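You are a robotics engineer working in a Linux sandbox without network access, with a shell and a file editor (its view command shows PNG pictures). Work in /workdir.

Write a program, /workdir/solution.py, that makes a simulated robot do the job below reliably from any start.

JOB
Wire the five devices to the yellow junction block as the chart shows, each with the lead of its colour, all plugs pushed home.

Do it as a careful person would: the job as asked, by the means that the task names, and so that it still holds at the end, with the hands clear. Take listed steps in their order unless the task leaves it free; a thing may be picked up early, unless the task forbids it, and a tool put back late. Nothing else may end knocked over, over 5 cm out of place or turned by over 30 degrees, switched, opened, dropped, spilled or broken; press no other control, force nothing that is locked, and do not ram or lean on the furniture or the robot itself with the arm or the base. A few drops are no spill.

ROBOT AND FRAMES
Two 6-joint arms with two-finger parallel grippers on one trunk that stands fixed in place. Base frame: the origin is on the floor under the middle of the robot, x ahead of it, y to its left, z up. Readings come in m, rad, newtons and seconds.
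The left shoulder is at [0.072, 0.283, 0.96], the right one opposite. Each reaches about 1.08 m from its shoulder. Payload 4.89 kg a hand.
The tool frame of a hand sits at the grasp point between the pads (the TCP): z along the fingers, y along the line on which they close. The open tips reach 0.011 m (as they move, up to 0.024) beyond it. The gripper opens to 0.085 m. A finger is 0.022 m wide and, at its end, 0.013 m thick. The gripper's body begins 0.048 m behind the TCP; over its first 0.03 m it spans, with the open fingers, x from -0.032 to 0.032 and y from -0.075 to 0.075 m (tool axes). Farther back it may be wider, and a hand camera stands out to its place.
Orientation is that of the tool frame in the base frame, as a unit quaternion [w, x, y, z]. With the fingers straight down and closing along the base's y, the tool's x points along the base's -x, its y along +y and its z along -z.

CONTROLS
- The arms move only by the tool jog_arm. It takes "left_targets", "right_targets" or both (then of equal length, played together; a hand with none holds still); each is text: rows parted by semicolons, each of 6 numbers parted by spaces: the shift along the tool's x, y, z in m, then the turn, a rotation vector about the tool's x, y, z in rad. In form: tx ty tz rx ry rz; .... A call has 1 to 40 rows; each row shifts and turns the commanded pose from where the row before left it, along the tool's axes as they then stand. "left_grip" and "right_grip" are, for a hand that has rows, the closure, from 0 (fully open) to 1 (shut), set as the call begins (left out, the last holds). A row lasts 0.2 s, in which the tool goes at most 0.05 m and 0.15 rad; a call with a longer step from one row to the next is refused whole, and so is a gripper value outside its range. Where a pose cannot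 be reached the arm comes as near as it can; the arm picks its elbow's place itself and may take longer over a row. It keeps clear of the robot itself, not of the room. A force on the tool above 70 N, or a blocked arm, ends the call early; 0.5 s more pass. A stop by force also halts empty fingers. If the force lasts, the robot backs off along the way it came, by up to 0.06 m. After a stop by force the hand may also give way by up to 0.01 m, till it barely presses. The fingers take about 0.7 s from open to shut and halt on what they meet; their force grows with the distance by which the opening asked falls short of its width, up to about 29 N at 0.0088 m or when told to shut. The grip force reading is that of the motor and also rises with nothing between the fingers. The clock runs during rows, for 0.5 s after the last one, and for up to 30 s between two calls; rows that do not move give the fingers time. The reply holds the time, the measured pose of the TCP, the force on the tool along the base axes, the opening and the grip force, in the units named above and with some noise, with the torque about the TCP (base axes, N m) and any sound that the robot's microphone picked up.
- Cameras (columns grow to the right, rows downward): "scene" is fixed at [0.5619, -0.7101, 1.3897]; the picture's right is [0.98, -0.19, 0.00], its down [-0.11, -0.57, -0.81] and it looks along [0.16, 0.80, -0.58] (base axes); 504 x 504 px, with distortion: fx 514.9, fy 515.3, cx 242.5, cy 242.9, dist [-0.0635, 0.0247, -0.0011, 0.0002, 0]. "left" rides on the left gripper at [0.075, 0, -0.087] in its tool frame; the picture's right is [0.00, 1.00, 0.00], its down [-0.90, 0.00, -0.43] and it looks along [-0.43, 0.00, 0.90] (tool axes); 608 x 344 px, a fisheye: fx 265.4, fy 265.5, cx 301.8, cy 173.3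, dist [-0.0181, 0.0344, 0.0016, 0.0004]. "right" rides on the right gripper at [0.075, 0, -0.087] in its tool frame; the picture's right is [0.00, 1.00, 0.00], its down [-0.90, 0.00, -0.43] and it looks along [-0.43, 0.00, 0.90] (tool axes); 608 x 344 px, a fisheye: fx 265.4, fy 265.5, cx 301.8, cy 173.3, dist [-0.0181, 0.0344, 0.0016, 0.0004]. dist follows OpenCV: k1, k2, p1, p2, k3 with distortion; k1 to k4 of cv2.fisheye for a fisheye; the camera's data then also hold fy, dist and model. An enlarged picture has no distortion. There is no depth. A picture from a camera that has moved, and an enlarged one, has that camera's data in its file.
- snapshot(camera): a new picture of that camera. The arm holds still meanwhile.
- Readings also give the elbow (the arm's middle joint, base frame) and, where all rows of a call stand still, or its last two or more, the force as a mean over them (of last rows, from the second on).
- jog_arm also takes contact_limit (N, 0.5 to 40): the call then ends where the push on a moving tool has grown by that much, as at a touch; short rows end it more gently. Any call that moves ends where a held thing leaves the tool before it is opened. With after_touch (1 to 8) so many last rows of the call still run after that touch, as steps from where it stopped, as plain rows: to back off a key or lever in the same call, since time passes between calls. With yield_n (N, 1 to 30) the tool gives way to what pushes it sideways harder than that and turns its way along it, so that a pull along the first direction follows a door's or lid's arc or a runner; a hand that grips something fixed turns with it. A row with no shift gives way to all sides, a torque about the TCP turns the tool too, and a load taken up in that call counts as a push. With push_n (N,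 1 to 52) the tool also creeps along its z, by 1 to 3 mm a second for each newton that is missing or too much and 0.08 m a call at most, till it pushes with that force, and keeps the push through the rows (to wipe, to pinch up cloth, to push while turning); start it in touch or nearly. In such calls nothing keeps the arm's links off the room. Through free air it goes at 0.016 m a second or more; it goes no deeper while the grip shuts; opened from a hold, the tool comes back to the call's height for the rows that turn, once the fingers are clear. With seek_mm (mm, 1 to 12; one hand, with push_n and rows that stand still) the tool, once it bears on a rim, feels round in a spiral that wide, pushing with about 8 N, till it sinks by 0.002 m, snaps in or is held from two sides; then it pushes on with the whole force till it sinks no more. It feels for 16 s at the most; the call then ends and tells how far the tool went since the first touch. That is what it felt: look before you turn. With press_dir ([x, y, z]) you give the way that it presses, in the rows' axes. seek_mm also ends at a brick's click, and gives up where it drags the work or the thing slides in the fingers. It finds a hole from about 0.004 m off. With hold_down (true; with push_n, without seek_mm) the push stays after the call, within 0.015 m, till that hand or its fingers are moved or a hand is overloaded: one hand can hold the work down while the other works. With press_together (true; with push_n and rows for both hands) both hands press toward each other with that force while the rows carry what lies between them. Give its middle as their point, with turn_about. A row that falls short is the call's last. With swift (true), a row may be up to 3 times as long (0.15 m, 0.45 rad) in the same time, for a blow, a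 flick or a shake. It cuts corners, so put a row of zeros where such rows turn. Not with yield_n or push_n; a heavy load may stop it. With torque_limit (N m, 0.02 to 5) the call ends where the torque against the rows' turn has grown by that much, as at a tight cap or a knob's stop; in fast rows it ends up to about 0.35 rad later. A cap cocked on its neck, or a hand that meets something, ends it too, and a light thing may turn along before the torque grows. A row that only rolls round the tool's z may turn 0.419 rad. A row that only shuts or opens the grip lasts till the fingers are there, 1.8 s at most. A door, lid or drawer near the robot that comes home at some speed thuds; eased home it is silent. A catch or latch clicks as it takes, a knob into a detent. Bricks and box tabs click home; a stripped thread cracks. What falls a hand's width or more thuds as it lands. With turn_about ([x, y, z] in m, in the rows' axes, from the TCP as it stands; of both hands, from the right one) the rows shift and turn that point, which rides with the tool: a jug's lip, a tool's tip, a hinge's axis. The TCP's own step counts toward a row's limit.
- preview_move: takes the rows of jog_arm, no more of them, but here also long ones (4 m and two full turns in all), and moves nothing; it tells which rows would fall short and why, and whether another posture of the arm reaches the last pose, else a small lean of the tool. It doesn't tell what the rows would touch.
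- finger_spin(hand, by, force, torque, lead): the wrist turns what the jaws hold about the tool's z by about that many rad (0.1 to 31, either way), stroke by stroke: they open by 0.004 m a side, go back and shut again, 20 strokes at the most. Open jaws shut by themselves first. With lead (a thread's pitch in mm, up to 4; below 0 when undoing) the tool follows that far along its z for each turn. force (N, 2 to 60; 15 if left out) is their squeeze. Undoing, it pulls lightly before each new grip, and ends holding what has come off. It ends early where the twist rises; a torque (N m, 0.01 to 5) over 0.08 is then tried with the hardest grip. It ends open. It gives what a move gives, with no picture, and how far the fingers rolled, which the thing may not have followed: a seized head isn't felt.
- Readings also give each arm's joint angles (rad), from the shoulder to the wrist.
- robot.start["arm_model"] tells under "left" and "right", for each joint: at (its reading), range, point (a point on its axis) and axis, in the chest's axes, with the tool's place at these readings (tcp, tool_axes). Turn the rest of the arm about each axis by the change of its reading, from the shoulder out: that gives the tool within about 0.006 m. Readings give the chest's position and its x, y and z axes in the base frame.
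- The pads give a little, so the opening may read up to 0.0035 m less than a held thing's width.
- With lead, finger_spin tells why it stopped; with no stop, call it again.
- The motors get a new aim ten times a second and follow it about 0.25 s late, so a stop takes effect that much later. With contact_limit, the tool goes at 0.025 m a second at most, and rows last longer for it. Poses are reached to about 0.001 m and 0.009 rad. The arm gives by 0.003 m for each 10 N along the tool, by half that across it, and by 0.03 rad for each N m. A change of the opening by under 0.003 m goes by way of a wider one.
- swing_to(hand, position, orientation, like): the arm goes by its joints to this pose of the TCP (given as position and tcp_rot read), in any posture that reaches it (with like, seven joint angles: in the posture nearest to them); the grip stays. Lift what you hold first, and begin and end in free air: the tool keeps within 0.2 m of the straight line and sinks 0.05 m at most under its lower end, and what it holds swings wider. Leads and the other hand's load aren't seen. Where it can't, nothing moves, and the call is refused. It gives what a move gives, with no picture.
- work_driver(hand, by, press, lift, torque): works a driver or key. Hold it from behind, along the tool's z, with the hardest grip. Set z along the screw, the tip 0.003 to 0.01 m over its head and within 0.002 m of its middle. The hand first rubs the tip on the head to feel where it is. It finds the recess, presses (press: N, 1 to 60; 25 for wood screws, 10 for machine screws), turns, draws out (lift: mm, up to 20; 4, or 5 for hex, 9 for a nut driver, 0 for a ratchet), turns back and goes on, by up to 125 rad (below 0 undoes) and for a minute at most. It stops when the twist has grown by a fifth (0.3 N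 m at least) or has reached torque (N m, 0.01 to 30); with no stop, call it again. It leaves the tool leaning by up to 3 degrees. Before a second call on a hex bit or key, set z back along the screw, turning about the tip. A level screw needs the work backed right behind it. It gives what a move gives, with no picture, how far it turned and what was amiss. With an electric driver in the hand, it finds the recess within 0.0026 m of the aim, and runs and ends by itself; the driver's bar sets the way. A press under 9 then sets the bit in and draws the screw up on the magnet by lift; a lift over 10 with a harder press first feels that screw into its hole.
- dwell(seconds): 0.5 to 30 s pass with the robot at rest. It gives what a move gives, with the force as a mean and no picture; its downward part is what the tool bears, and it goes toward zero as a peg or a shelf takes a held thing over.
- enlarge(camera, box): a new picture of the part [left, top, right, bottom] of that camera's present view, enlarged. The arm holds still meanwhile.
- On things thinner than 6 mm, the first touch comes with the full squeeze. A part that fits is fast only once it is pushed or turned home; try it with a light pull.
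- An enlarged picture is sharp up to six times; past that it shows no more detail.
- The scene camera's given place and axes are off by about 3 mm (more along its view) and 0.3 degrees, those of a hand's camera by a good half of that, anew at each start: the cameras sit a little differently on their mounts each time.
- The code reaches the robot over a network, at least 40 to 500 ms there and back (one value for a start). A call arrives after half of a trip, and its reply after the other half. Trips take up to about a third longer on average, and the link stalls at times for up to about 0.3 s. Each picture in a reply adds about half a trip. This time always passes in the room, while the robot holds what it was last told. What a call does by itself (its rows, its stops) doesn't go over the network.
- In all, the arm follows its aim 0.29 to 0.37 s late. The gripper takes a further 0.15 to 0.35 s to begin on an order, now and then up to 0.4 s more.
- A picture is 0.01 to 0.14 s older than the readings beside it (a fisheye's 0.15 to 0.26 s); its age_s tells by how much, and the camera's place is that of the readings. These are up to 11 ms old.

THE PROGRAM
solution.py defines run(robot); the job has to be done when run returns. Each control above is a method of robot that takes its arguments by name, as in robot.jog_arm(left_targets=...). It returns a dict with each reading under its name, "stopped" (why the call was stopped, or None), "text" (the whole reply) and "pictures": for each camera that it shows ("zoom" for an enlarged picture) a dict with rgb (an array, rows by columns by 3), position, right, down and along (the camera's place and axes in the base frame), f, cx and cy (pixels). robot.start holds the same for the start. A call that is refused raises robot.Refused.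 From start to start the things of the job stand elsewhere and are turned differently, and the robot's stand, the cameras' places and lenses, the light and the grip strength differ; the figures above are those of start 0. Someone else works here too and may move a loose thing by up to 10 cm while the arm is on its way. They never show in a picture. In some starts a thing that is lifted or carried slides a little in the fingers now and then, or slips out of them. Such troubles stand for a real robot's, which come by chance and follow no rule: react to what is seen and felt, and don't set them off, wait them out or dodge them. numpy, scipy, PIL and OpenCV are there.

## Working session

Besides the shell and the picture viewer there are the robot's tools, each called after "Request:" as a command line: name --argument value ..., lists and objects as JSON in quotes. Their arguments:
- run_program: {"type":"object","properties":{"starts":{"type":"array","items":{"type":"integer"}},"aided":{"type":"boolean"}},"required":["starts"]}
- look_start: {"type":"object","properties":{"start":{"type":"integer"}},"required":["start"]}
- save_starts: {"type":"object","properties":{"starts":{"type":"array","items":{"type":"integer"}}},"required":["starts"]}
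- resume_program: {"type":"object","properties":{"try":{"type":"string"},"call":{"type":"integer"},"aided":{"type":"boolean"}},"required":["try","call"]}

Start 0 reads:
time: 0.0
left_position: [0.6357, 0.3368, 0.9994]
left_tcp_rot: [0.0, 0.0, 1.0, 0.0]
left_force: [0.4, 1.1, 0.0]
left_moment: [0.01, -0.01, -0.01]
left_width: 0.085
left_finger_force: 0.0
left_joint angles: [-0.089, 0.229, 0.0, 1.684, 1.913, 1.571, -0.089]
left_elbow: [0.1569, 0.4221, 1.3719]
right_position: [0.534, -0.1712, 1.0704]
right_tcp_rot: [0.0, 0.0, 1.0, 0.0]
right_force: [-0.5, 0.2, -1.0]
right_moment: [0.04, -0.03, 0.01]
right_width: 0.0853
right_finger_force: 0.0
right_joint angles: [0.23, 0.077, 0.0, 1.677, 1.752, 1.571, 0.23]
right_elbow: [0.0916, -0.4062, 1.3845]
chest position: [-0.0004, -0.0, 0.9601]
chest axes: [[1.0, 0.0, 0.0], [0.0, 1.0, 0.0], [0.0, 0.0, 1.0]]
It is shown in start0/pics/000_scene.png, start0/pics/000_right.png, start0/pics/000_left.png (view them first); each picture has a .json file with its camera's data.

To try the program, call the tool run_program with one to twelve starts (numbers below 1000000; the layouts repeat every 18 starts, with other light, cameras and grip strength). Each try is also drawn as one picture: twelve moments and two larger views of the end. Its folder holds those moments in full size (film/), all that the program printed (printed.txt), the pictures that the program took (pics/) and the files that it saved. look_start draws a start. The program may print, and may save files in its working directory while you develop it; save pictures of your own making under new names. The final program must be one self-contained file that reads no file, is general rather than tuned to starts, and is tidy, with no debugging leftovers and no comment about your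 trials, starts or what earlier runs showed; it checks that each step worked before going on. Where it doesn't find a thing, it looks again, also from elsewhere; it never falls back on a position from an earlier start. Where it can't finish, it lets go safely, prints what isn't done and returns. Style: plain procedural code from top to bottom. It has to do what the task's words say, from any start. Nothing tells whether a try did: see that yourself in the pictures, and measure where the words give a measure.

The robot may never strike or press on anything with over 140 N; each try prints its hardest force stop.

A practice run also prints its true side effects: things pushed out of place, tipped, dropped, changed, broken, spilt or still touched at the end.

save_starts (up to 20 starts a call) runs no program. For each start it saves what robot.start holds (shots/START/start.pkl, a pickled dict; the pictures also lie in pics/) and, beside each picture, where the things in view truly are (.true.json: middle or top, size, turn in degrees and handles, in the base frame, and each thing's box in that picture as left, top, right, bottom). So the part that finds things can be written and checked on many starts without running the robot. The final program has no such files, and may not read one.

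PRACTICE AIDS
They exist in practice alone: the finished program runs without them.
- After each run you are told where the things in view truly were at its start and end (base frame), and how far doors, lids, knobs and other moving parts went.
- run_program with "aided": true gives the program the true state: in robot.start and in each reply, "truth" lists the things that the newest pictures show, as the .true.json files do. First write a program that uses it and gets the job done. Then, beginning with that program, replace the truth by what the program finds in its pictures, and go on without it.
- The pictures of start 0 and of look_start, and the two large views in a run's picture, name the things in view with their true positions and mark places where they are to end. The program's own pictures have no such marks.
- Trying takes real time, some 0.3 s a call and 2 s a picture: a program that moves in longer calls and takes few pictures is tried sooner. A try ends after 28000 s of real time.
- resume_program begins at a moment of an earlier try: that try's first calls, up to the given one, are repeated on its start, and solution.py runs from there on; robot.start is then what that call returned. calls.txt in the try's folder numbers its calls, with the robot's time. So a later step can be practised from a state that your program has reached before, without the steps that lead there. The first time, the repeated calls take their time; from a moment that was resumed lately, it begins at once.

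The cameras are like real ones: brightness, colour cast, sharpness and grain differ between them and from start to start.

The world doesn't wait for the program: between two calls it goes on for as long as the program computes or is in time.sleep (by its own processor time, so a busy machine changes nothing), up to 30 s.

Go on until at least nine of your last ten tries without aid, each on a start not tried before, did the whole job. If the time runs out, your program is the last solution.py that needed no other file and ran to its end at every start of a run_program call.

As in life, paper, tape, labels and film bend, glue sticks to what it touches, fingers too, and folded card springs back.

```bash
cd /workdir; ls -laR . | head -50; cat start0/pics/*.json; nproc; free -g; python3 -c "import cv2, numpy, scipy; print(cv2.__version__, numpy.__version__, scipy.__version__)"
```

```text
.:
total 16
drwxr-xr-x  4 agent agent 4096 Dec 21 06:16 .
drwxr-xr-x 22 root  root  4096 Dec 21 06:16 ..
drwxr-xr-x  2 agent agent 4096 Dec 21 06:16 pics
drwxr-xr-x  3 agent agent 4096 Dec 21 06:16 start0

./pics:
total 8
drwxr-xr-x 2 agent agent 4096 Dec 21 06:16 .
drwxr-xr-x 4 agent agent 4096 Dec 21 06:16 ..

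./start0:
total 12
drwxr-xr-x 3 agent agent 4096 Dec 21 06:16 .
drwxr-xr-x 4 agent agent 4096 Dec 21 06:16 ..
drwxr-xr-x 2 agent agent 4096 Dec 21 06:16 pics

./start0/pics:
total 916
drwxr-xr-x 2 agent agent   4096 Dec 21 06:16 .
drwxr-xr-x 3 agent agent   4096 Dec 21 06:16 ..
-rw-r--r-- 1 agent agent    272 Jan  1  1970 000_left.json
-rw-r--r-- 1 agent agent 279002 Jan  1  1970 000_left.png
-rw-r--r-- 1 agent agent    273 Jan  1  1970 000_right.json
-rw-r--r-- 1 agent agent 269297 Jan  1  1970 000_right.png
-rw-r--r-- 1 agent agent    278 Jan  1  1970 000_scene.json
-rw-r--r-- 1 agent agent 364065 Jan  1  1970 000_scene.png
{"position": [0.5593, 0.3371, 1.0875], "right": [0.0003, 1.0, -0.0007], "down": [0.9025, 0.0001, 0.4308], "along": [0.4308, -0.0008, -0.9025], "f": 265.4, "cx": 301.8, "cy": 173.3, "fy": 265.5, "dist": [-0.0181, 0.0344, 0.0016, 0.0004], "model": "fisheye", "age_s": 0.169}{"position": [0.4574, -0.1712, 1.158], "right": [-0.0011, 1.0, -0.0006], "down": [0.9023, 0.0014, 0.4312], "along": [0.4312, -0.0001, -0.9023], "f": 265.4, "cx": 301.8, "cy": 173.3, "fy": 265.5, "dist": [-0.0181, 0.0344, 0.0016, 0.0004], "model": "fisheye", "age_s": 0.208}{"position": [0.5619, -0.7101, 1.3897], "right": [0.9809, -0.1946, 0.0], "down": [-0.1131, -0.5701, -0.8138], "along": [0.1583, 0.7982, -0.5812], "f": 514.9, "cx": 242.5, "cy": 242.9, "fy": 515.3, "dist": [-0.0635, 0.0247, -0.0011, 0.0002, 0], "model": "radial", "age_s": 0.093}2
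               total        used        free      shared  buff/cache   available
Mem:               3           0           3           0           0           3
Swap:              0           0           0
4.12.0 2.3.5 1.16.1
```

View /workdir/start0/pics/000_scene.png

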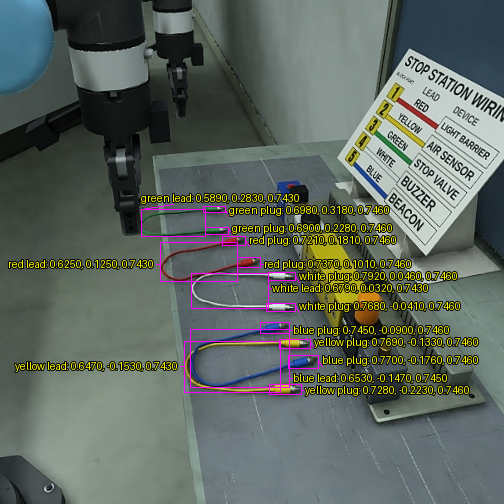

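View /workdir/start0/pics/000_right.png

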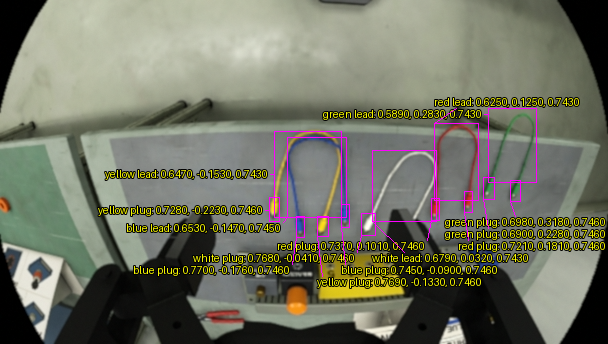

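View /workdir/start0/pics/000_left.png

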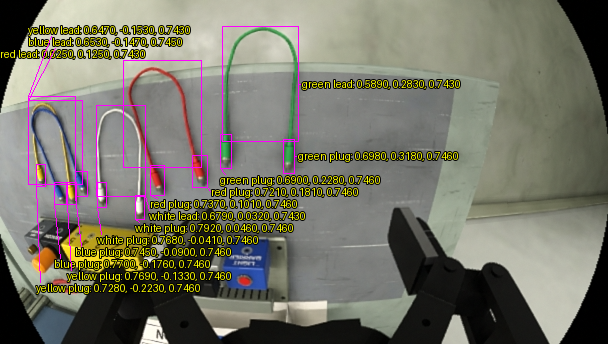

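Request:
save_starts --starts '[0,1,2,3,4,5,6,7,8,9,10,11,12,13,14,15,16,17]'

```text
shots/0: start.pkl, pics/000_scene.true.json, pics/000_right.true.json, pics/000_left.true.json
shots/1: start.pkl, pics/000_scene.true.json, pics/000_right.true.json, pics/000_left.true.json
shots/2: start.pkl, pics/000_scene.true.json, pics/000_right.true.json, pics/000_left.true.json
shots/3: start.pkl, pics/000_scene.true.json, pics/000_right.true.json, pics/000_left.true.json
shots/4: start.pkl, pics/000_scene.true.json, pics/000_right.true.json, pics/000_left.true.json
shots/5: start.pkl, pics/000_scene.true.json, pics/000_right.true.json, pics/000_left.true.json
shots/6: start.pkl, pics/000_scene.true.json, pics/000_right.true.json, pics/000_left.true.json
shots/7: start.pkl, pics/000_scene.true.json, pics/000_right.true.json, pics/000_left.true.json
shots/8: start.pkl, pics/000_scene.true.json, pics/000_right.true.json, pics/000_left.true.json
shots/9: start.pkl, pics/000_scene.true.json, pics/000_right.true.json, pics/000_left.true.json
shots/10: start.pkl, pics/000_scene.true.json, pics/000_right.true.json, pics/000_left.true.json
shots/11: start.pkl, pics/000_scene.true.json, pics/000_right.true.json, pics/000_left.true.json
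shots/12: start.pkl, pics/000_scene.true.json, pics/000_right.true.json, pics/000_left.true.json
shots/13: start.pkl, pics/000_scene.true.json, pics/000_right.true.json, pics/000_left.true.json
shots/14: start.pkl, pics/000_scene.true.json, pics/000_right.true.json, pics/000_left.true.json
shots/15: start.pkl, pics/000_scene.true.json, pics/000_right.true.json, pics/000_left.true.json
shots/16: start.pkl, pics/000_scene.true.json, pics/000_right.true.json, pics/000_left.true.json
shots/17: start.pkl, pics/000_scene.true.json, pics/000_right.true.json, pics/000_left.true.json
```

Request:
look_start --start 1

```text
time: 0.0
left_position: [0.6203, 0.2861, 1.0513]
left_tcp_rot: [0.001, 0.0, 1.0, -0.001]
left_force: [0.9, -0.2, 0.0]
left_moment: [0.02, 0.02, 0.01]
left_width: 0.0853
left_finger_force: 0.1
left_joint angles: [0.0, 0.182, 0.0, 1.606, 1.787, 1.571, 0.0]
left_elbow: [0.1346, 0.4111, 1.3796]
right_position: [0.5373, -0.1587, 1.0536]
right_tcp_rot: [0.001, 0.0, 1.0, 0.0]
right_force: [-0.9, -0.6, 0.8]
right_moment: [0.02, 0.02, 0.02]
right_width: 0.0852
right_finger_force: 0.2
right_joint angles: [0.251, 0.106, 0.0, 1.691, 1.799, 1.571, 0.251]
right_elbow: [0.102, -0.4019, 1.3817]
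chest position: [0.0002, 0.0006, 0.9606]
chest axes: [[1.0, 0.0, 0.0], [0.0, 1.0, 0.0], [0.0, 0.0, 1.0]]
pictures: runs/002_start1/pics/000_scene.png, runs/002_start1/pics/000_right.png, runs/002_start1/pics/000_left.png
```

```bash
cd /workdir; ls -R shots/0; cat shots/0/pics/000_scene.true.json; echo; python3 -c "
import pickle
s=pickle.load(open('shots/0/start.pkl','rb'))
for k,v in s.items():
    if k=='pictures':
        for c,p in v.items(): print(c,{a:(b if a!='rgb' else b.shape) for a,b in p.items()})
    else: print(k,repr(v))
"
```

```text
shots/0:
pics
start.pkl

shots/0/pics:
000_left.json
000_left.png
000_left.true.json
000_right.json
000_right.png
000_right.true.json
000_scene.json
000_scene.png
000_scene.true.json
{"time_s": 0.0, "things": [{"name": "green lead", "centre": [0.589, 0.283, 0.743], "corners": [[0.54, 0.319, 0.741], [0.532, 0.26, 0.741], [0.666, 0.23, 0.746], [0.674, 0.32, 0.746]], "top_z": 0.746, "box": [141, 209, 205, 236]}, {"name": "green plug", "centre": [0.698, 0.318, 0.746], "size": [0.014, 0.014, 0.052], "yaw": -95.0, "tilt": 90, "foot_top_z": [0.737, 0.756], "box": [203, 206, 225, 212]}, {"name": "green plug", "centre": [0.69, 0.228, 0.746], "size": [0.014, 0.014, 0.052], "yaw": -95.0, "tilt": 90, "foot_top_z": [0.737, 0.756], "box": [205, 227, 228, 234]}, {"name": "red lead", "centre": [0.625, 0.125, 0.743], "corners": [[0.697, 0.177, 0.746], [0.575, 0.153, 0.742], [0.584, 0.081, 0.742], [0.714, 0.097, 0.746]], "top_z": 0.746, "box": [160, 242, 237, 281]}, {"name": "red plug", "centre": [0.721, 0.181, 0.746], "size": [0.014, 0.014, 0.052], "yaw": -82.0, "tilt": 90, "foot_top_z": [0.737, 0.756], "box": [222, 236, 245, 245]}, {"name": "red plug", "centre": [0.737, 0.101, 0.746], "size": [0.014, 0.014, 0.052], "yaw": -82.0, "tilt": 90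, "foot_top_z": [0.737, 0.756], "box": [237, 257, 260, 267]}, {"name": "white lead", "centre": [0.679, 0.032, 0.743], "corners": [[0.637, 0.077, 0.742], [0.622, 0.016, 0.742], [0.745, -0.035, 0.746], [0.769, 0.053, 0.746]], "top_z": 0.746, "box": [191, 273, 268, 308]}, {"name": "white plug", "centre": [0.792, 0.046, 0.746], "size": [0.014, 0.014, 0.052], "yaw": -107.0, "tilt": 90, "foot_top_z": [0.737, 0.756], "box": [268, 272, 295, 280]}, {"name": "white plug", "centre": [0.768, -0.041, 0.746], "size": [0.014, 0.014, 0.052], "yaw": -105.0, "tilt": 90, "foot_top_z": [0.737, 0.756], "box": [266, 303, 295, 311]}, {"name": "blue lead", "centre": [0.653, -0.147, 0.745], "corners": [[0.721, -0.092, 0.746], [0.603, -0.114, 0.747], [0.61, -0.19, 0.747], [0.746, -0.178, 0.746]], "top_z": 0.747, "box": [190, 329, 289, 387]}, {"name": "blue plug", "centre": [0.745, -0.09, 0.746], "size": [0.014, 0.014, 0.052], "yaw": -85.0, "tilt": 90, "foot_top_z": [0.737, 0.756], "box": [260, 322, 289, 333]}, {"name": "blue plug", "centre": [0.77, -0.176, 0.746], "size": [0.014, 0.014, 0.052], "yaw": -84.0, "tilt": 90, "foot_top_z": [0.737, 0.756], "box": [288, 355, 318, 368]}, {"name": "yellow lead", "centre": [0.647, -0.153, 0.743], "corners": [[0.597, -0.116, 0.742], [0.589, -0.176, 0.742], [0.704, -0.219, 0.746], [0.746, -0.127, 0.746]], "top_z": 0.746, "box": [184, 341, 280, 392]}, {"name": "yellow plug", "centre": [0.769, -0.133, 0.746], "size": [0.014, 0.014, 0.052], "yaw": -103.0, "tilt": 90, "foot_top_z": [0.737, 0.756], "box": [279, 339, 310, 348]}, {"name": "yellow plug", "centre": [0.728, -0.223, 0.746], "size": [0.014, 0.014, 0.052], "yaw": -100.0, "tilt": 90, "foot_top_z": [0.737, 0.756], "box": [269, 384, 301, 394]}]}
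stopped None
text 'time: 0.0\nleft_position: [0.6357, 0.3368, 0.9994]\nleft_tcp_rot: [0.0, 0.0, 1.0, 0.0]\nleft_force: [0.4, 1.1, 0.0]\nleft_moment: [0.01, -0.01, -0.01]\nleft_width: 0.085\nleft_finger_force: 0.0\nleft_joint angles: [-0.089, 0.229, 0.0, 1.684, 1.913, 1.571, -0.089]\nleft_elbow: [0.1569, 0.4221, 1.3719]\nright_position: [0.534, -0.1712, 1.0704]\nright_tcp_rot: [0.0, 0.0, 1.0, 0.0]\nright_force: [-0.5, 0.2, -1.0]\nright_moment: [0.04, -0.03, 0.01]\nright_width: 0.0853\nright_finger_force: 0.0\nright_joint angles: [0.23, 0.077, 0.0, 1.677, 1.752, 1.571, 0.23]\nright_elbow: [0.0916, -0.4062, 1.3845]\nchest position: [-0.0004, -0.0, 0.9601]\nchest axes: [[1.0, 0.0, 0.0], [0.0, 1.0, 0.0], [0.0, 0.0, 1.0]]'
time 0.0
left_position [0.6357, 0.3368, 0.9994]
left_tcp_rot [0.0, 0.0, 1.0, 0.0]
left_force [0.4, 1.1, 0.0]
left_moment [0.01, -0.01, -0.01]
left_width 0.085
left_finger_force 0.0
left_joint angles [-0.089, 0.229, 0.0, 1.684, 1.913, 1.571, -0.089]
left_elbow [0.1569, 0.4221, 1.3719]
right_position [0.534, -0.1712, 1.0704]
right_tcp_rot [0.0, 0.0, 1.0, 0.0]
right_force [-0.5, 0.2, -1.0]
right_moment [0.04, -0.03, 0.01]
right_width 0.0853
right_finger_force 0.0
right_joint angles [0.23, 0.077, 0.0, 1.677, 1.752, 1.571, 0.23]
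right_elbow [0.0916, -0.4062, 1.3845]
chest position [-0.0004, -0.0, 0.9601]
chest axes [[1.0, 0.0, 0.0], [0.0, 1.0, 0.0], [0.0, 0.0, 1.0]]
scene {'position': array([ 0.5619, -0.7101,  1.3897]), 'right': array([ 0.9809, -0.1946,  0.    ]), 'down': array([-0.1131, -0.5701, -0.8138]), 'along': array([ 0.1583,  0.7982, -0.5812]), 'f': 514.9, 'cx': 242.5, 'cy': 242.9, 'fy': 515.3, 'dist': array([-0.0635,  0.0247, -0.0011,  0.0002,  0.    ]), 'model': 'radial', 'age_s': 0.093, 'rgb': (504, 504, 3)}
right {'position': array([ 0.4574, -0.1712,  1.158 ]), 'right': array([-1.1e-03,  1.0e+00, -6.0e-04]), 'down': array([0.9023, 0.0014, 0.4312]), 'along': array([ 4.312e-01, -1.000e-04, -9.023e-01]), 'f': 265.4, 'cx': 301.8, 'cy': 173.3, 'fy': 265.5, 'dist': array([-0.0181,  0.0344,  0.0016,  0.0004]), 'model': 'fisheye', 'age_s': 0.208, 'rgb': (344, 608, 3)}
left {'position': array([0.5593, 0.3371, 1.0875]), 'right': array([ 3.e-04,  1.e+00, -7.e-04]), 'down': array([9.025e-01, 1.000e-04, 4.308e-01]), 'along': array([ 4.308e-01, -8.000e-04, -9.025e-01]), 'f': 265.4, 'cx': 301.8, 'cy': 173.3, 'fy': 265.5, 'dist': array([-0.0181,  0.0344,  0.0016,  0.0004]), 'model': 'fisheye', 'age_s': 0.169, 'rgb': (344, 608, 3)}
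```

```bash
cd /workdir; python3 -c "
import pickle, numpy as np, cv2
ims=[]
for i in range(18):
    s=pickle.load(open(f'shots/{i}/start.pkl','rb'))
    im=s['pictures']['scene']['rgb'][:,:,::-1].copy()
    cv2.putText(im,str(i),(5,30),0,1,(0,255,255),2)
    ims.append(im)
    print(i,s['pictures']['scene']['position'],s['pictures']['scene']['along'],s['left_position'],s['right_position'],s['chest position'])
for k in range(2):
    cv2.imwrite(f'pics/scenes{k}.png',np.vstack([np.hstack(ims[9*k+3*r:9*k+3*r+3]) for r in range(3)]))
"
```

```text
0 [ 0.5619 -0.7101  1.3897] [ 0.1583  0.7982 -0.5812] [0.6357, 0.3368, 0.9994] [0.534, -0.1712, 1.0704] [-0.0004, -0.0, 0.9601]
1 [0.6981 0.6322 1.634 ] [ 0.1574 -0.5515 -0.8192] [0.6203, 0.2861, 1.0513] [0.5373, -0.1587, 1.0536] [0.0002, 0.0006, 0.9606]
2 [-0.0222  1.1088  1.7279] [ 0.5059 -0.6981 -0.5067] [0.6283, 0.1829, 1.0291] [0.6933, -0.3437, 0.9974] [-0.0015, 0.001, 0.9609]
3 [0.5515 0.3818 1.6357] [ 0.2245 -0.4882 -0.8434] [0.539, 0.1515, 1.0172] [0.6341, -0.3502, 1.0591] [0.0009, -0.0001, 0.96]
4 [ 0.3888 -0.1472  1.7195] [ 0.3577  0.1499 -0.9217] [0.6421, 0.159, 1.0332] [0.6329, -0.3356, 1.0147] [0.0002, -0.0002, 0.9596]
5 [0.5642 0.5447 1.583 ] [ 0.2993 -0.5149 -0.8033] [0.5244, 0.199, 1.0412] [0.6051, -0.2859, 1.0123] [-0.0004, -0.0, 0.9598]
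6 [ 0.209  -0.9223  1.5693] [ 0.3931  0.7448 -0.5392] [0.5905, 0.2475, 1.1047] [0.5152, -0.2194, 1.1035] [0.0011, -0.0006, 0.9606]
7 [ 0.2719 -0.6124  1.3632] [ 0.4724  0.6887 -0.55  ] [0.6377, 0.208, 1.0114] [0.6636, -0.3295, 1.1043] [-0.0005, -0.0002, 0.9602]
8 [0.6565 0.6182 1.6541] [ 0.1425 -0.5049 -0.8513] [0.5762, 0.2259, 1.0661] [0.5407, -0.1466, 1.0267] [-0.0009, -0.0005, 0.96]
9 [ 0.5275 -0.5455  1.6308] [ 0.1751  0.5343 -0.827 ] [0.5299, 0.1828, 1.0578] [0.4781, -0.291, 1.0948] [0.0004, 0.0001, 0.9614]
10 [ 0.4165 -1.0366  1.5753] [ 0.2214  0.7876 -0.575 ] [0.5948, 0.2653, 0.9965] [0.5894, -0.2374, 1.1058] [-0.001, 0.001, 0.9599]
11 [0.6458 0.6997 1.4691] [ 0.1264 -0.6998 -0.703 ] [0.5556, 0.2356, 1.0115] [0.5577, -0.304, 1.1053] [-0.0007, -0.0002, 0.96]
12 [ 0.662  -0.677   1.4286] [ 0.1109  0.7535 -0.6481] [0.6795, 0.3958, 1.0713] [0.6264, -0.1907, 1.0492] [-0.0011, -0.0003, 0.9605]
13 [ 0.4509 -0.7103  1.3659] [ 0.2707  0.7647 -0.5848] [0.6289, 0.263, 1.0649] [0.493, -0.2657, 1.0761] [-0.0003, -0.0004, 0.9597]
14 [0.7291 0.6747 1.3728] [ 0.0695 -0.7844 -0.6163] [0.6543, 0.211, 1.013] [0.6543, -0.3567, 1.0219] [0.0002, 0.0001, 0.9592]
15 [ 0.5799 -0.6951  1.3471] [ 0.2196  0.8148 -0.5365] [0.5747, 0.3626, 1.0609] [0.6034, -0.2678, 1.1035] [-0.0005, -0.0008, 0.9599]
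16 [0.391  1.0081 1.5998] [ 0.3014 -0.7493 -0.5896] [0.5275, 0.1896, 1.0872] [0.5286, -0.1849, 1.0448] [0.0002, -0.0001, 0.9614]
17 [0.6292 0.8171 1.3484] [ 0.2067 -0.7984 -0.5655] [0.5359, 0.338, 1.0372] [0.5783, -0.1914, 1.075] [0.0003, -0.0012, 0.9605]
```

View /workdir/pics/scenes0.png

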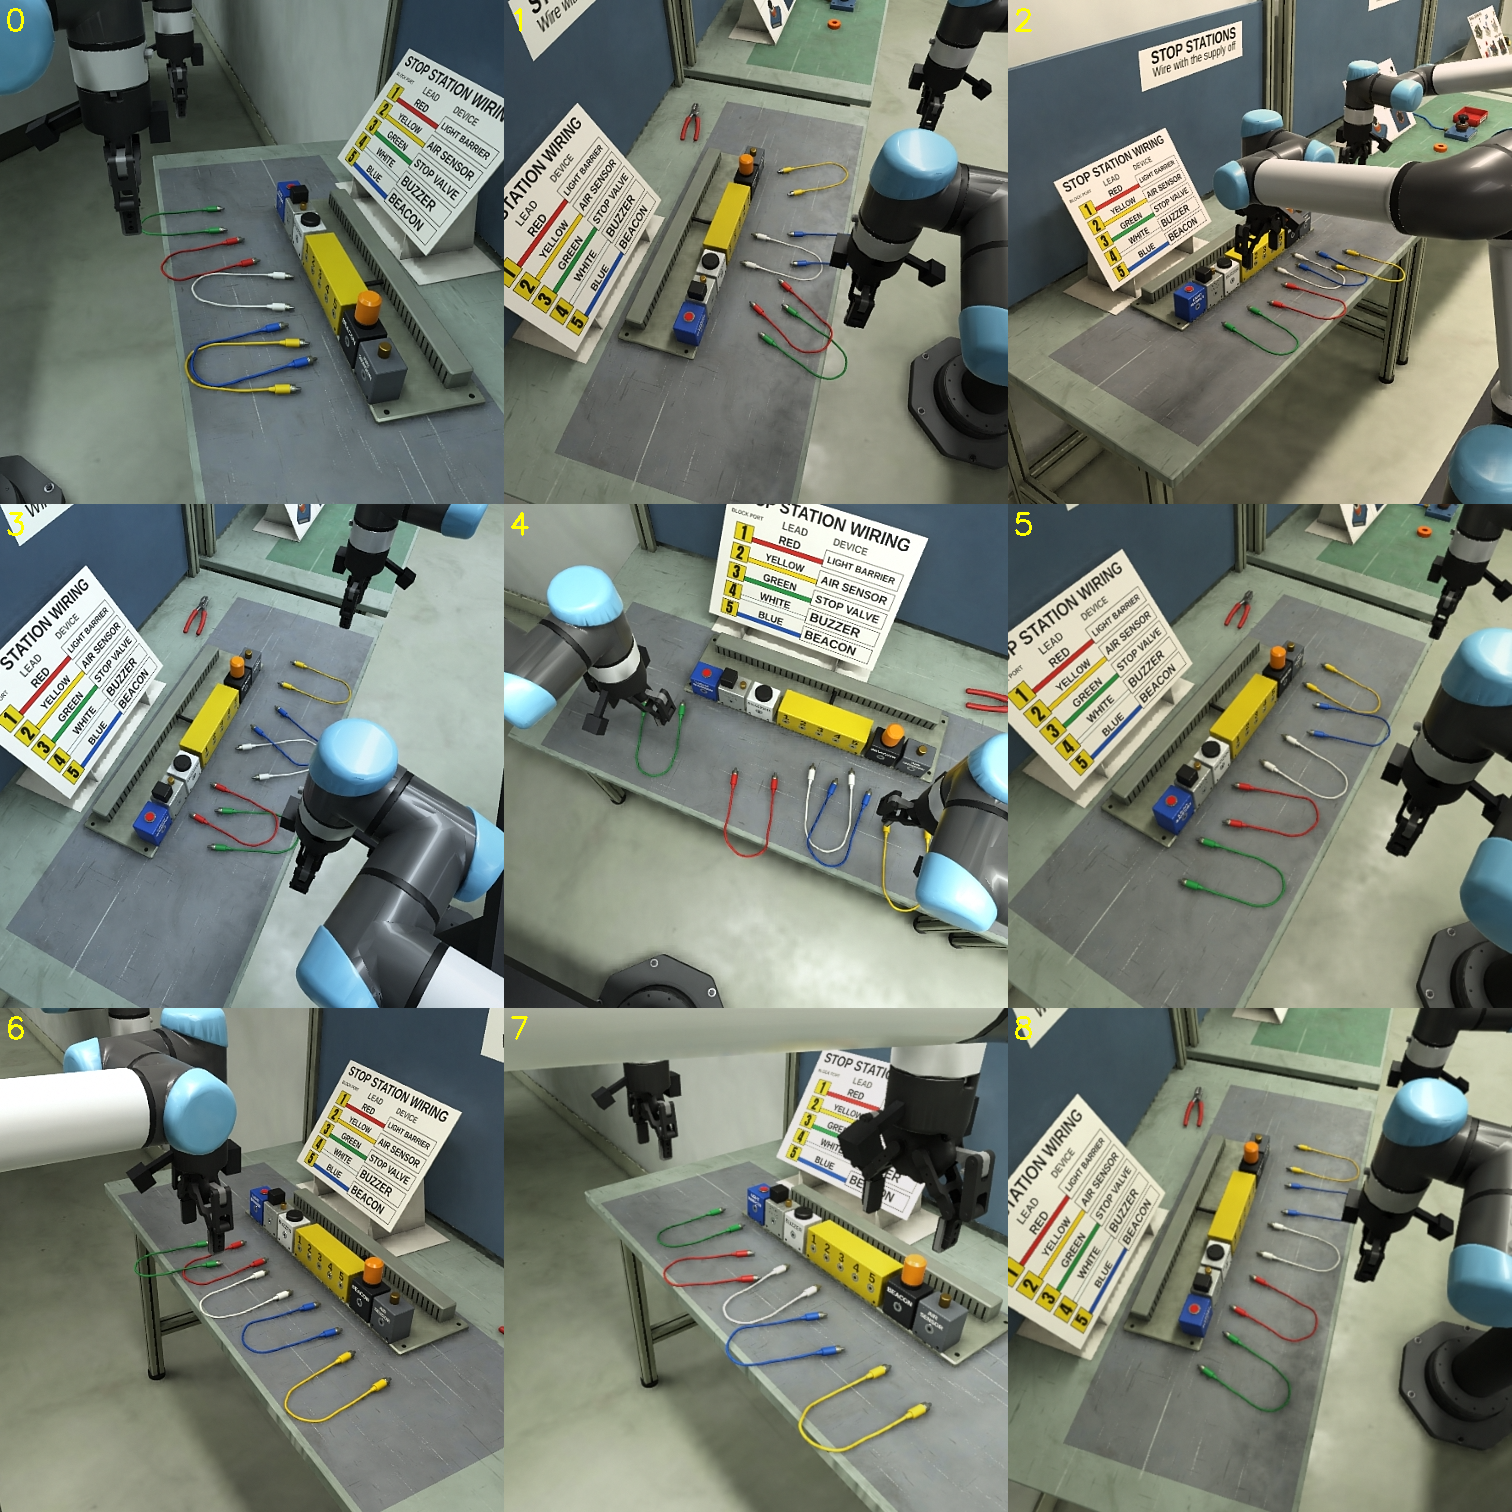

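View /workdir/pics/scenes1.png

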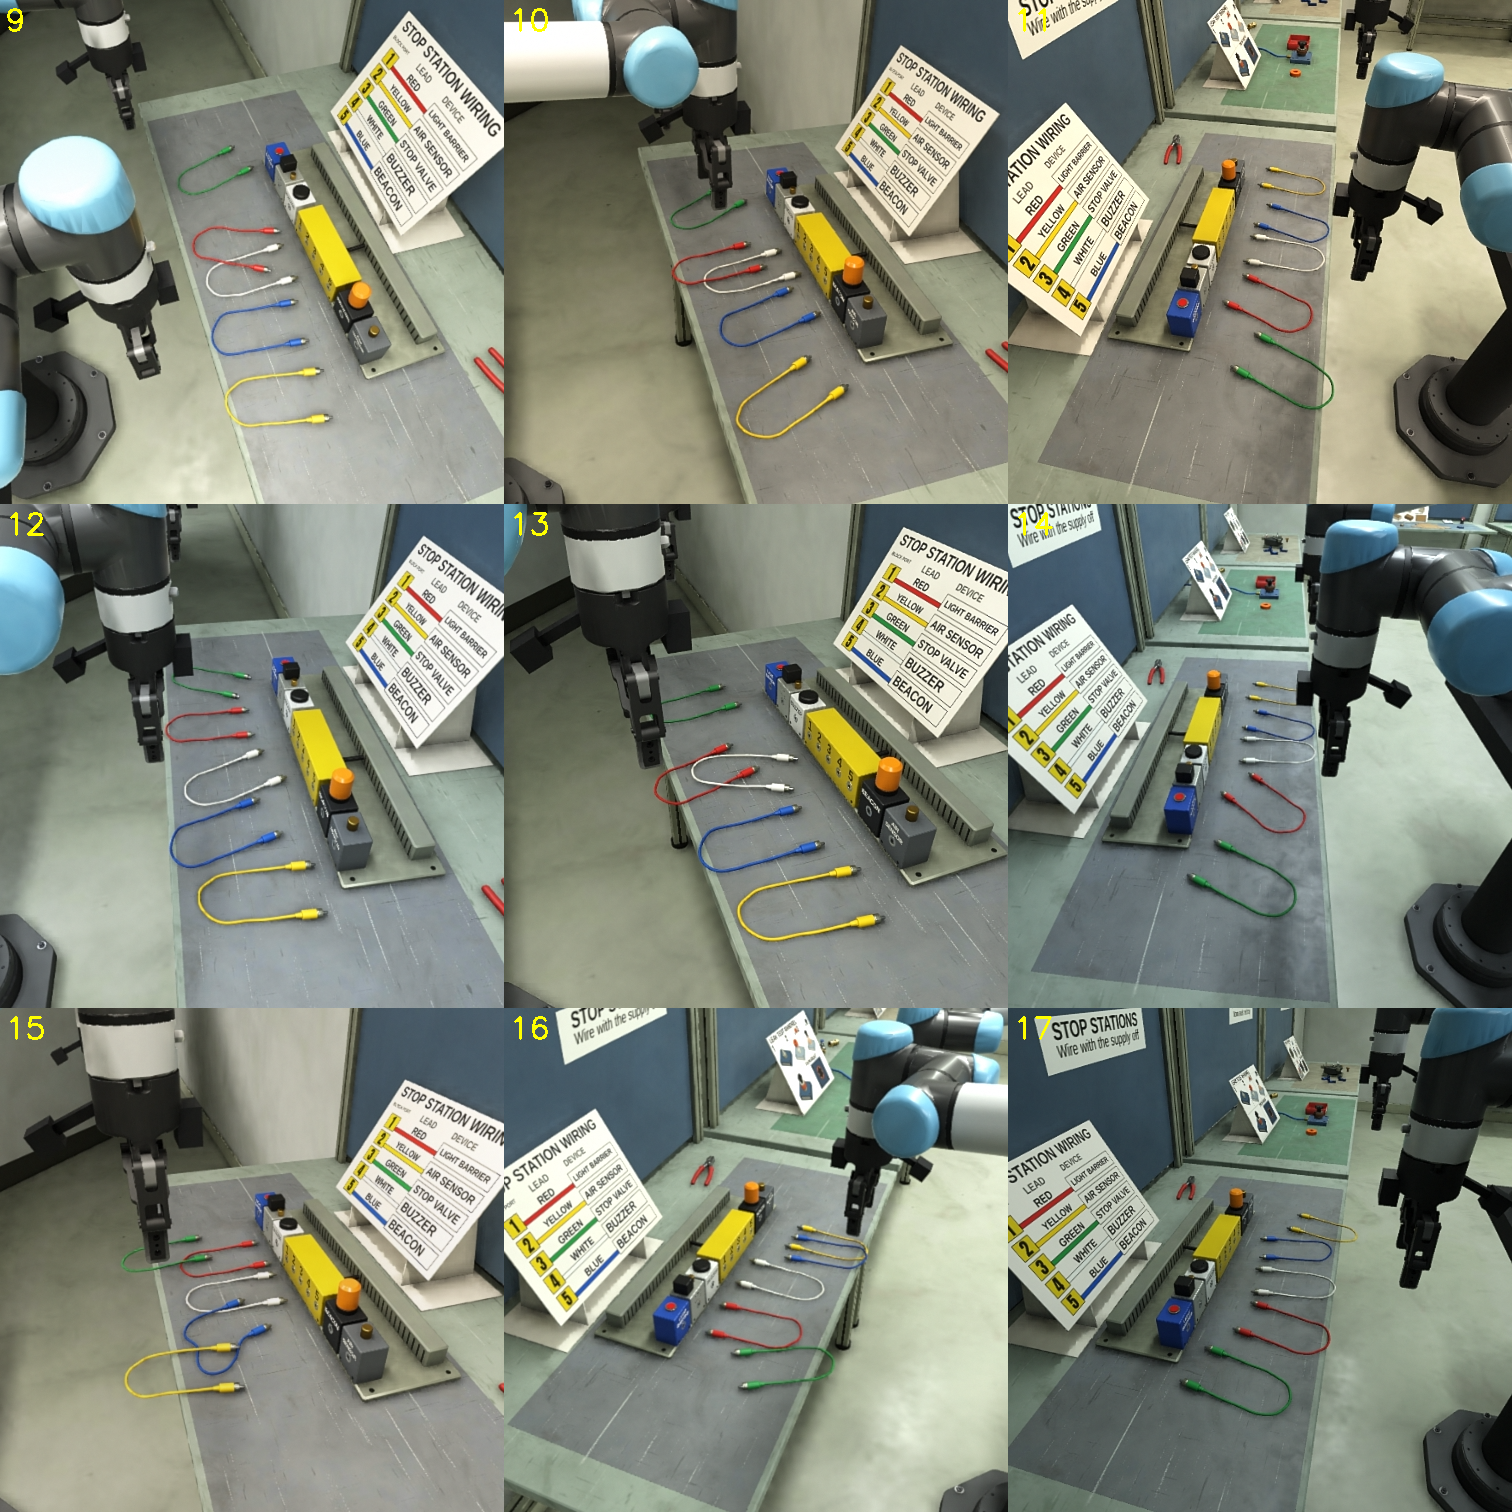

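```bash
cd /workdir; python3 -c "
import json,glob
names=set()
for i in range(18):
    th={}
    for c in ['scene','left','right']:
        for t in json.load(open(f'shots/{i}/pics/000_{c}.true.json'))['things']:
            names.add(t['name']); th[(t['name'],tuple(t['centre']))]=t
    print(i,' | '.join('%s %s %s %s'%(k[0][0],list(k[1]),t.get('yaw'),t.get('tilt')) for k,t in sorted(th.items(),key=lambda kv:-kv[0][1][1]) if 'plug' in k[0]))
print(names)
"
python3 -c "
import pickle, numpy as np, cv2
ims=[]
for i in range(9):
    s=pickle.load(open(f'shots/{i}/start.pkl','rb'))
    im=s['pictures']['left' if i%2 else 'right']['rgb'][:,:,::-1].copy()
    cv2.putText(im,str(i),(5,30),0,1,(0,255,255),2)
    ims.append(im)
cv2.imwrite(f'pics/hands.png',np.vstack([np.hstack(ims[3*r:3*r+3]) for r in range(3)]))
"
```

```text
0 g [0.698, 0.318, 0.746] -95.0 90 | g [0.69, 0.228, 0.746] -95.0 90 | r [0.721, 0.181, 0.746] -82.0 90 | r [0.737, 0.101, 0.746] -82.0 90 | w [0.792, 0.046, 0.746] -107.0 90 | w [0.768, -0.041, 0.746] -105.0 90 | b [0.745, -0.09, 0.746] -85.0 90 | y [0.769, -0.133, 0.746] -103.0 90 | b [0.77, -0.176, 0.746] -84.0 90 | y [0.728, -0.223, 0.746] -100.0 90
1 g [0.753, 0.27, 0.746] -113.0 90 | r [0.793, 0.205, 0.746] -121.0 90 | g [0.718, 0.188, 0.746] -114.0 90 | r [0.745, 0.128, 0.746] -121.0 90 | w [0.842, 0.095, 0.746] -92.0 90 | b [0.723, 0.058, 0.747] -72.0 88 | w [0.838, 0.005, 0.746] -92.0 90 | b [0.75, -0.028, 0.746] -73.0 90 | y [0.781, -0.166, 0.746] -58.0 90 | y [0.829, -0.242, 0.746] -58.0 90
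2 g [0.76, 0.13, 0.746] -98.0 90 | g [0.748, 0.041, 0.746] -98.0 90 | r [0.718, -0.014, 0.746] -79.0 90 | r [0.735, -0.103, 0.746] -79.0 90 | w [0.796, -0.152, 0.746] -91.0 90 | b [0.757, -0.203, 0.746] -93.0 90 | w [0.796, -0.242, 0.746] -90.0 90 | y [0.67, -0.259, 0.747] -77.0 88 | b [0.745, -0.291, 0.746] -96.0 90 | y [0.684, -0.348, 0.746] -82.0 90
3 g [0.722, 0.126, 0.746] -71.0 90 | r [0.795, 0.084, 0.746] -95.0 90 | g [0.746, 0.042, 0.746] -68.0 90 | r [0.786, -0.006, 0.746] -90.0 90 | w [0.704, -0.074, 0.746] -59.0 90 | w [0.776, -0.134, 0.746] -56.0 90 | b [0.768, -0.193, 0.747] -110.0 88 | b [0.734, -0.275, 0.746] -113.0 90 | y [0.756, -0.363, 0.746] -92.0 90 | y [0.753, -0.453, 0.746] -92.0 90
4 g [0.764, 0.275, 0.746] -71.0 90 | g [0.793, 0.189, 0.746] -71.0 90 | r [0.683, 0.005, 0.746] -75.0 90 | r [0.706, -0.082, 0.746] -75.0 90 | w [0.76, -0.152, 0.746] -79.0 90 | b [0.747, -0.207, 0.746] -95.0 90 | w [0.784, -0.239, 0.746] -73.0 90 | b [0.752, -0.285, 0.746] -93.0 90 | y [0.711, -0.343, 0.746] -77.0 90 | y [0.732, -0.43, 0.746] -77.0 90
5 g [0.814, 0.348, 0.746] -78.0 90 | g [0.833, 0.26, 0.746] -78.0 90 | r [0.809, 0.197, 0.746] -70.0 90 | r [0.839, 0.112, 0.746] -70.0 90 | w [0.818, 0.036, 0.746] -96.0 90 | w [0.808, -0.054, 0.746] -96.0 90 | b [0.762, -0.101, 0.746] -73.0 90 | b [0.788, -0.187, 0.746] -73.0 90 | y [0.842, -0.232, 0.746] -97.0 90 | y [0.83, -0.321, 0.746] -97.0 90
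6 g [0.731, 0.267, 0.746] -100.0 90 | r [0.802, 0.226, 0.746] -84.0 90 | g [0.714, 0.179, 0.747] -100.0 88 | r [0.812, 0.137, 0.746] -84.0 90 | w [0.79, 0.095, 0.746] -85.0 90 | w [0.797, 0.005, 0.746] -85.0 90 | b [0.825, -0.055, 0.746] -95.0 90 | b [0.817, -0.144, 0.746] -95.0 90 | y [0.801, -0.216, 0.746] -81.0 90 | y [0.814, -0.305, 0.746] -81.0 90
7 g [0.844, 0.346, 0.746] -92.0 90 | g [0.841, 0.256, 0.746] -92.0 90 | r [0.795, 0.157, 0.746] -117.0 90 | r [0.754, 0.077, 0.746] -117.0 90 | w [0.826, 0.067, 0.746] -87.0 90 | w [0.831, -0.023, 0.746] -87.0 90 | b [0.786, -0.083, 0.746] -113.0 90 | b [0.751, -0.167, 0.746] -113.0 90 | y [0.783, -0.246, 0.746] -96.0 90 | y [0.773, -0.336, 0.746] -96.0 90
8 g [0.812, 0.397, 0.746] -109.0 90 | g [0.783, 0.311, 0.746] -109.0 90 | r [0.788, 0.245, 0.746] -105.0 90 | r [0.765, 0.158, 0.746] -105.0 90 | w [0.765, 0.087, 0.746] -93.0 90 | w [0.76, -0.003, 0.746] -93.0 90 | b [0.737, -0.053, 0.746] -83.0 90 | b [0.749, -0.143, 0.746] -83.0 90 | y [0.758, -0.2, 0.746] -91.0 90 | y [0.757, -0.29, 0.746] -91.0 90
9 g [0.765, 0.322, 0.746] -74.0 90 | g [0.79, 0.235, 0.746] -74.0 90 | r [0.785, 0.034, 0.746] -109.0 90 | w [0.777, -0.013, 0.746] -89.0 90 | r [0.729, -0.057, 0.747] -120.0 89 | w [0.776, -0.103, 0.746] -90.0 90 | b [0.754, -0.155, 0.746] -98.0 90 | b [0.742, -0.245, 0.746] -98.0 90 | y [0.746, -0.311, 0.746] -103.0 90 | y [0.727, -0.399, 0.746] -102.0 90
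10 g [0.723, 0.345, 0.746] -59.0 90 | g [0.77, 0.268, 0.746] -59.0 90 | r [0.725, 0.095, 0.746] -84.0 90 | w [0.784, 0.052, 0.746] -82.0 90 | r [0.734, 0.006, 0.746] -83.0 90 | w [0.796, -0.037, 0.746] -82.0 90 | b [0.766, -0.082, 0.746] -74.0 90 | b [0.791, -0.169, 0.746] -74.0 90 | y [0.734, -0.279, 0.746] -65.0 90 | y [0.771, -0.361, 0.746] -65.0 90
11 g [0.73, 0.334, 0.746] -111.0 90 | g [0.698, 0.25, 0.746] -111.0 90 | r [0.782, 0.18, 0.746] -109.0 90 | r [0.753, 0.095, 0.746] -109.0 90 | w [0.759, 0.043, 0.746] -91.0 90 | w [0.757, -0.047, 0.746] -91.0 90 | b [0.757, -0.092, 0.746] -104.0 90 | b [0.735, -0.179, 0.746] -104.0 90 | y [0.775, -0.272, 0.746] -97.0 90 | y [0.763, -0.361, 0.746] -97.0 90
12 g [0.825, 0.382, 0.746] -118.0 90 | g [0.783, 0.303, 0.746] -118.0 90 | r [0.795, 0.237, 0.746] -91.0 90 | r [0.794, 0.147, 0.746] -91.0 90 | w [0.805, 0.083, 0.746] -70.0 90 | w [0.835, -0.002, 0.746] -70.0 90 | b [0.772, -0.053, 0.746] -73.0 90 | b [0.798, -0.139, 0.746] -73.0 90 | y [0.836, -0.206, 0.746] -92.0 90 | y [0.833, -0.296, 0.746] -92.0 90
13 g [0.742, 0.347, 0.746] -83.0 90 | g [0.752, 0.257, 0.746] -83.0 90 | r [0.684, 0.111, 0.746] -74.0 90 | w [0.79, 0.042, 0.746] -118.0 90 | r [0.709, 0.025, 0.746] -74.0 90 | w [0.747, -0.038, 0.746] -118.0 90 | b [0.737, -0.097, 0.746] -91.0 90 | b [0.736, -0.187, 0.746] -91.0 90 | y [0.765, -0.251, 0.746] -98.0 90 | y [0.753, -0.34, 0.746] -98.0 90
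14 g [0.86, 0.279, 0.746] -114.0 90 | g [0.823, 0.197, 0.746] -114.0 90 | r [0.833, 0.062, 0.746] -130.0 90 | r [0.775, -0.007, 0.746] -130.0 90 | w [0.798, -0.068, 0.746] -86.0 90 | w [0.804, -0.157, 0.746] -86.0 90 | b [0.806, -0.206, 0.746] -106.0 90 | b [0.781, -0.293, 0.746] -106.0 90 | y [0.811, -0.372, 0.746] -100.0 90 | y [0.796, -0.461, 0.746] -100.0 90
15 g [0.723, 0.29, 0.746] -87.0 90 | r [0.847, 0.232, 0.746] -89.0 90 | g [0.728, 0.2, 0.747] -86.0 88 | r [0.848, 0.142, 0.746] -89.0 90 | w [0.845, 0.101, 0.746] -94.0 90 | b [0.759, 0.026, 0.747] -73.0 90 | w [0.839, 0.011, 0.746] -94.0 90 | b [0.786, -0.06, 0.746] -73.0 90 | y [0.715, -0.089, 0.747] -100.0 89 | y [0.699, -0.178, 0.746] -100.0 90
16 g [0.668, 0.313, 0.746] -58.0 90 | g [0.714, 0.239, 0.746] -62.0 90 | r [0.787, 0.211, 0.746] -85.0 90 | r [0.796, 0.122, 0.746] -84.0 90 | w [0.792, 0.039, 0.746] -90.0 90 | w [0.793, -0.051, 0.746] -90.0 90 | b [0.719, -0.098, 0.746] -83.0 90 | y [0.735, -0.142, 0.746] -88.0 90 | b [0.732, -0.187, 0.746] -84.0 90 | y [0.732, -0.232, 0.746] -90.0 90
17 g [0.848, 0.4, 0.746] -101.0 90 | g [0.831, 0.311, 0.746] -101.0 90 | r [0.792, 0.248, 0.746] -100.0 90 | r [0.776, 0.16, 0.746] -100.0 90 | w [0.784, 0.116, 0.746] -83.0 90 | w [0.795, 0.026, 0.746] -83.0 90 | b [0.798, -0.027, 0.746] -79.0 90 | b [0.815, -0.116, 0.746] -79.0 90 | y [0.754, -0.183, 0.746] -101.0 90 | y [0.737, -0.271, 0.746] -101.0 90
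{'yellow lead', 'green lead', 'red lead', 'green plug', 'blue lead', 'red plug', 'yellow plug', 'white plug', 'white lead', 'blue plug'}
```

View /workdir/pics/hands.png

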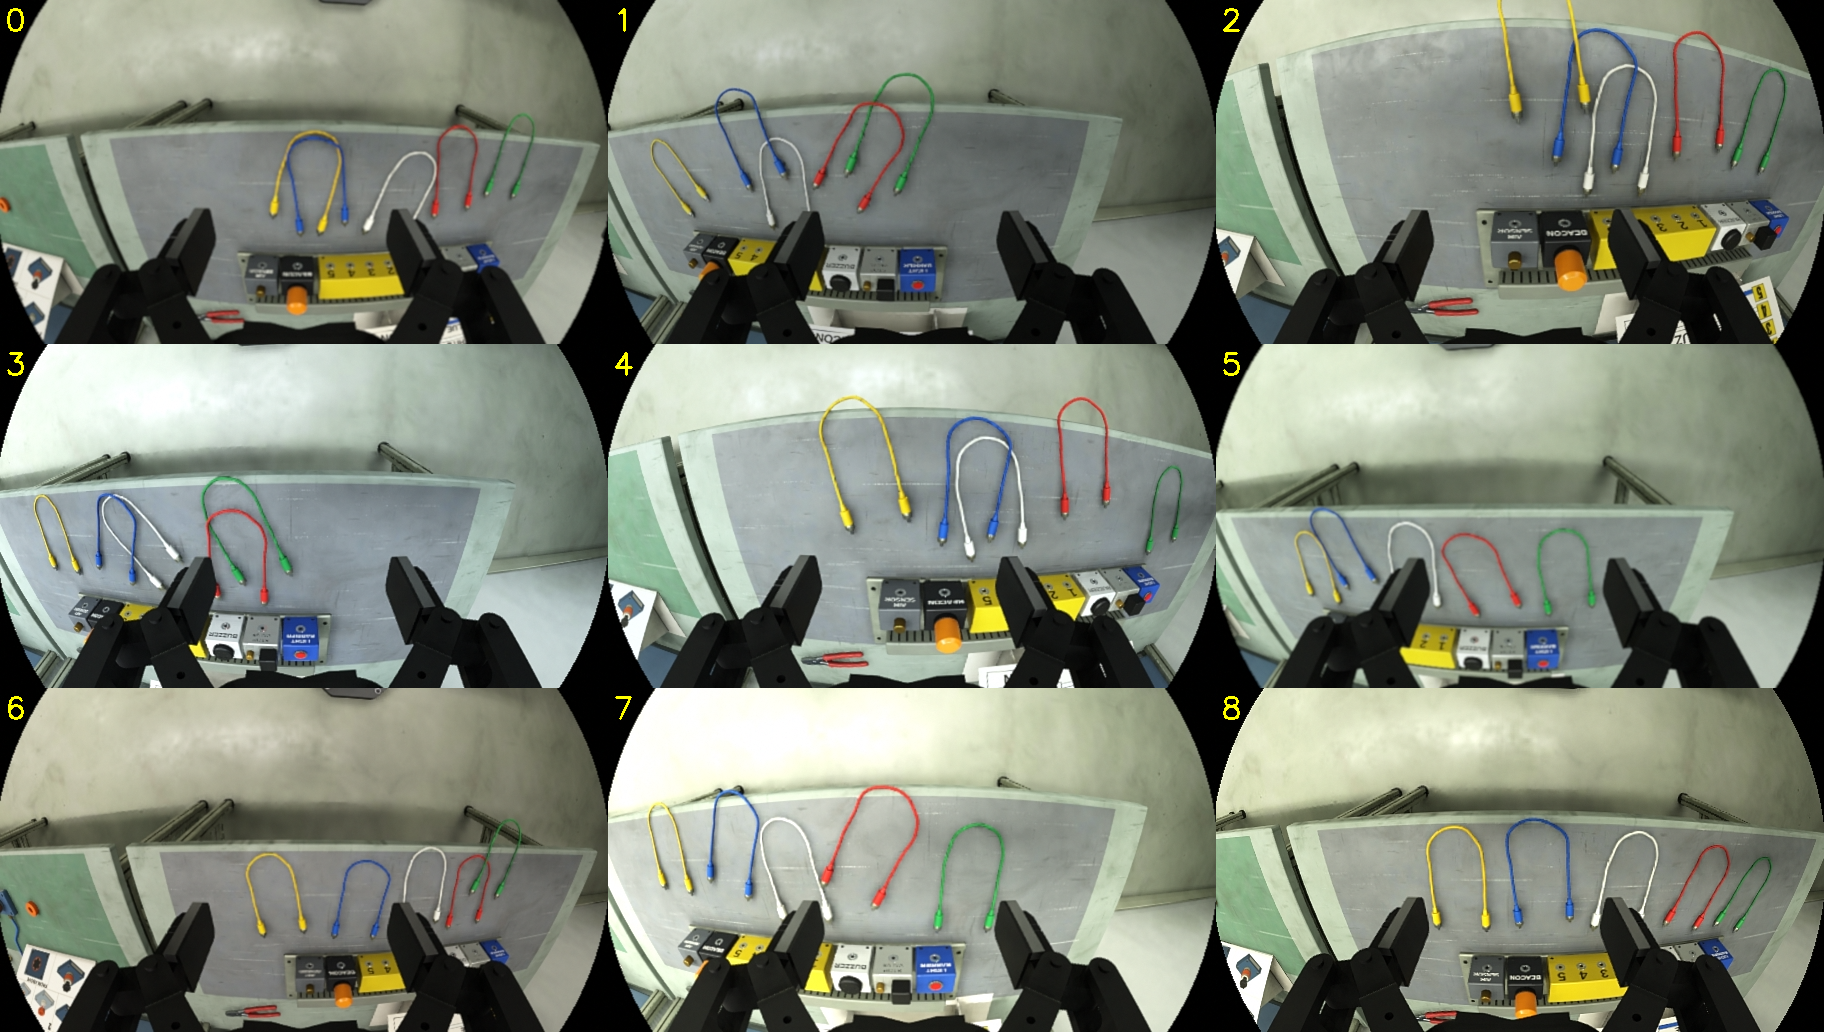

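```bash
mkdir -p /workdir/dev; cd /workdir; cat > dev/base.py <<'EOF'
import numpy as np, cv2, pickle, os, time
from scipy.spatial.transform import Rotation as Rot

def quat_R(q):
    return Rot.from_quat([q[1], q[2], q[3], q[0]]).as_matrix()

def tool_R(yaw=0.0, tilt=0.0):
    return Rot.from_euler('z', yaw).as_matrix() @ Rot.from_euler('y', -tilt).as_matrix() @ np.diag([-1.0, 1.0, -1.0])

def pose(r, hand):
    return np.array(r[hand + '_position']), quat_R(r[hand + '_tcp_rot'])

def rows_between(p0, R0, p1, R1, step=0.04, turn=0.12, least=1):
    rv = Rot.from_matrix(R0.T @ R1).as_rotvec()
    n = int(max(least, np.ceil(np.linalg.norm(p1 - p0) / step), np.ceil(np.linalg.norm(rv) / turn)))
    out = []
    for i in range(n):
        R = R0 @ Rot.from_rotvec(rv * i / n).as_matrix()
        out.append(np.r_[R.T @ (p1 - p0) / n, rv / n])
    return out

def text(rows):
    return '; '.join(' '.join('%.6f' % v for v in r) for r in rows)
EOF
cat > dev/probe1.py <<'EOF'
def run(robot):
    print(os.getcwd(), os.listdir('.'), os.path.exists('/workdir/dev'))
    log = []
    r = robot.start
    def go(hand, p, R, **kw):
        nonlocal r
        p0, R0 = pose(r, hand)
        r = robot.jog_arm(**{hand + '_targets': text(rows_between(p0, R0, np.array(p), R) + [np.zeros(6)] * 2)}, **kw)
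        print(r['text'], list(r['pictures']), '\n')
        log.append(r)
    def snap(cam):
        s = robot.snapshot(camera=cam); log.append(s); print(s['text'], list(s['pictures']), '\n'); return s
    def zoom(cam, box):
        s = robot.enlarge(camera=cam, box=box); log.append(s); print(s['text'], {k: {a: (b if a != 'rgb' else b.shape) for a, b in v.items()} for k, v in s['pictures'].items()}, '\n'); return s
    go('right', [0.55, -0.4, 1.0], tool_R())
    for y in (0.15, 0.0, -0.12):
        go('left', [0.78, y, 0.86], tool_R(0, 0.6))
        snap('left')
        zoom('left', [200, 60, 400, 260])
    go('left', [0.72, 0.27, 0.80], tool_R(0, 0.3))
    snap('left')
    zoom('left', [200, 100, 400, 300])
    zoom('scene', [250, 170, 420, 400])
    pickle.dump(log, open('log.pkl', 'wb'))
EOF
cat dev/base.py dev/probe1.py > solution.py
```

```text
(no output)
```

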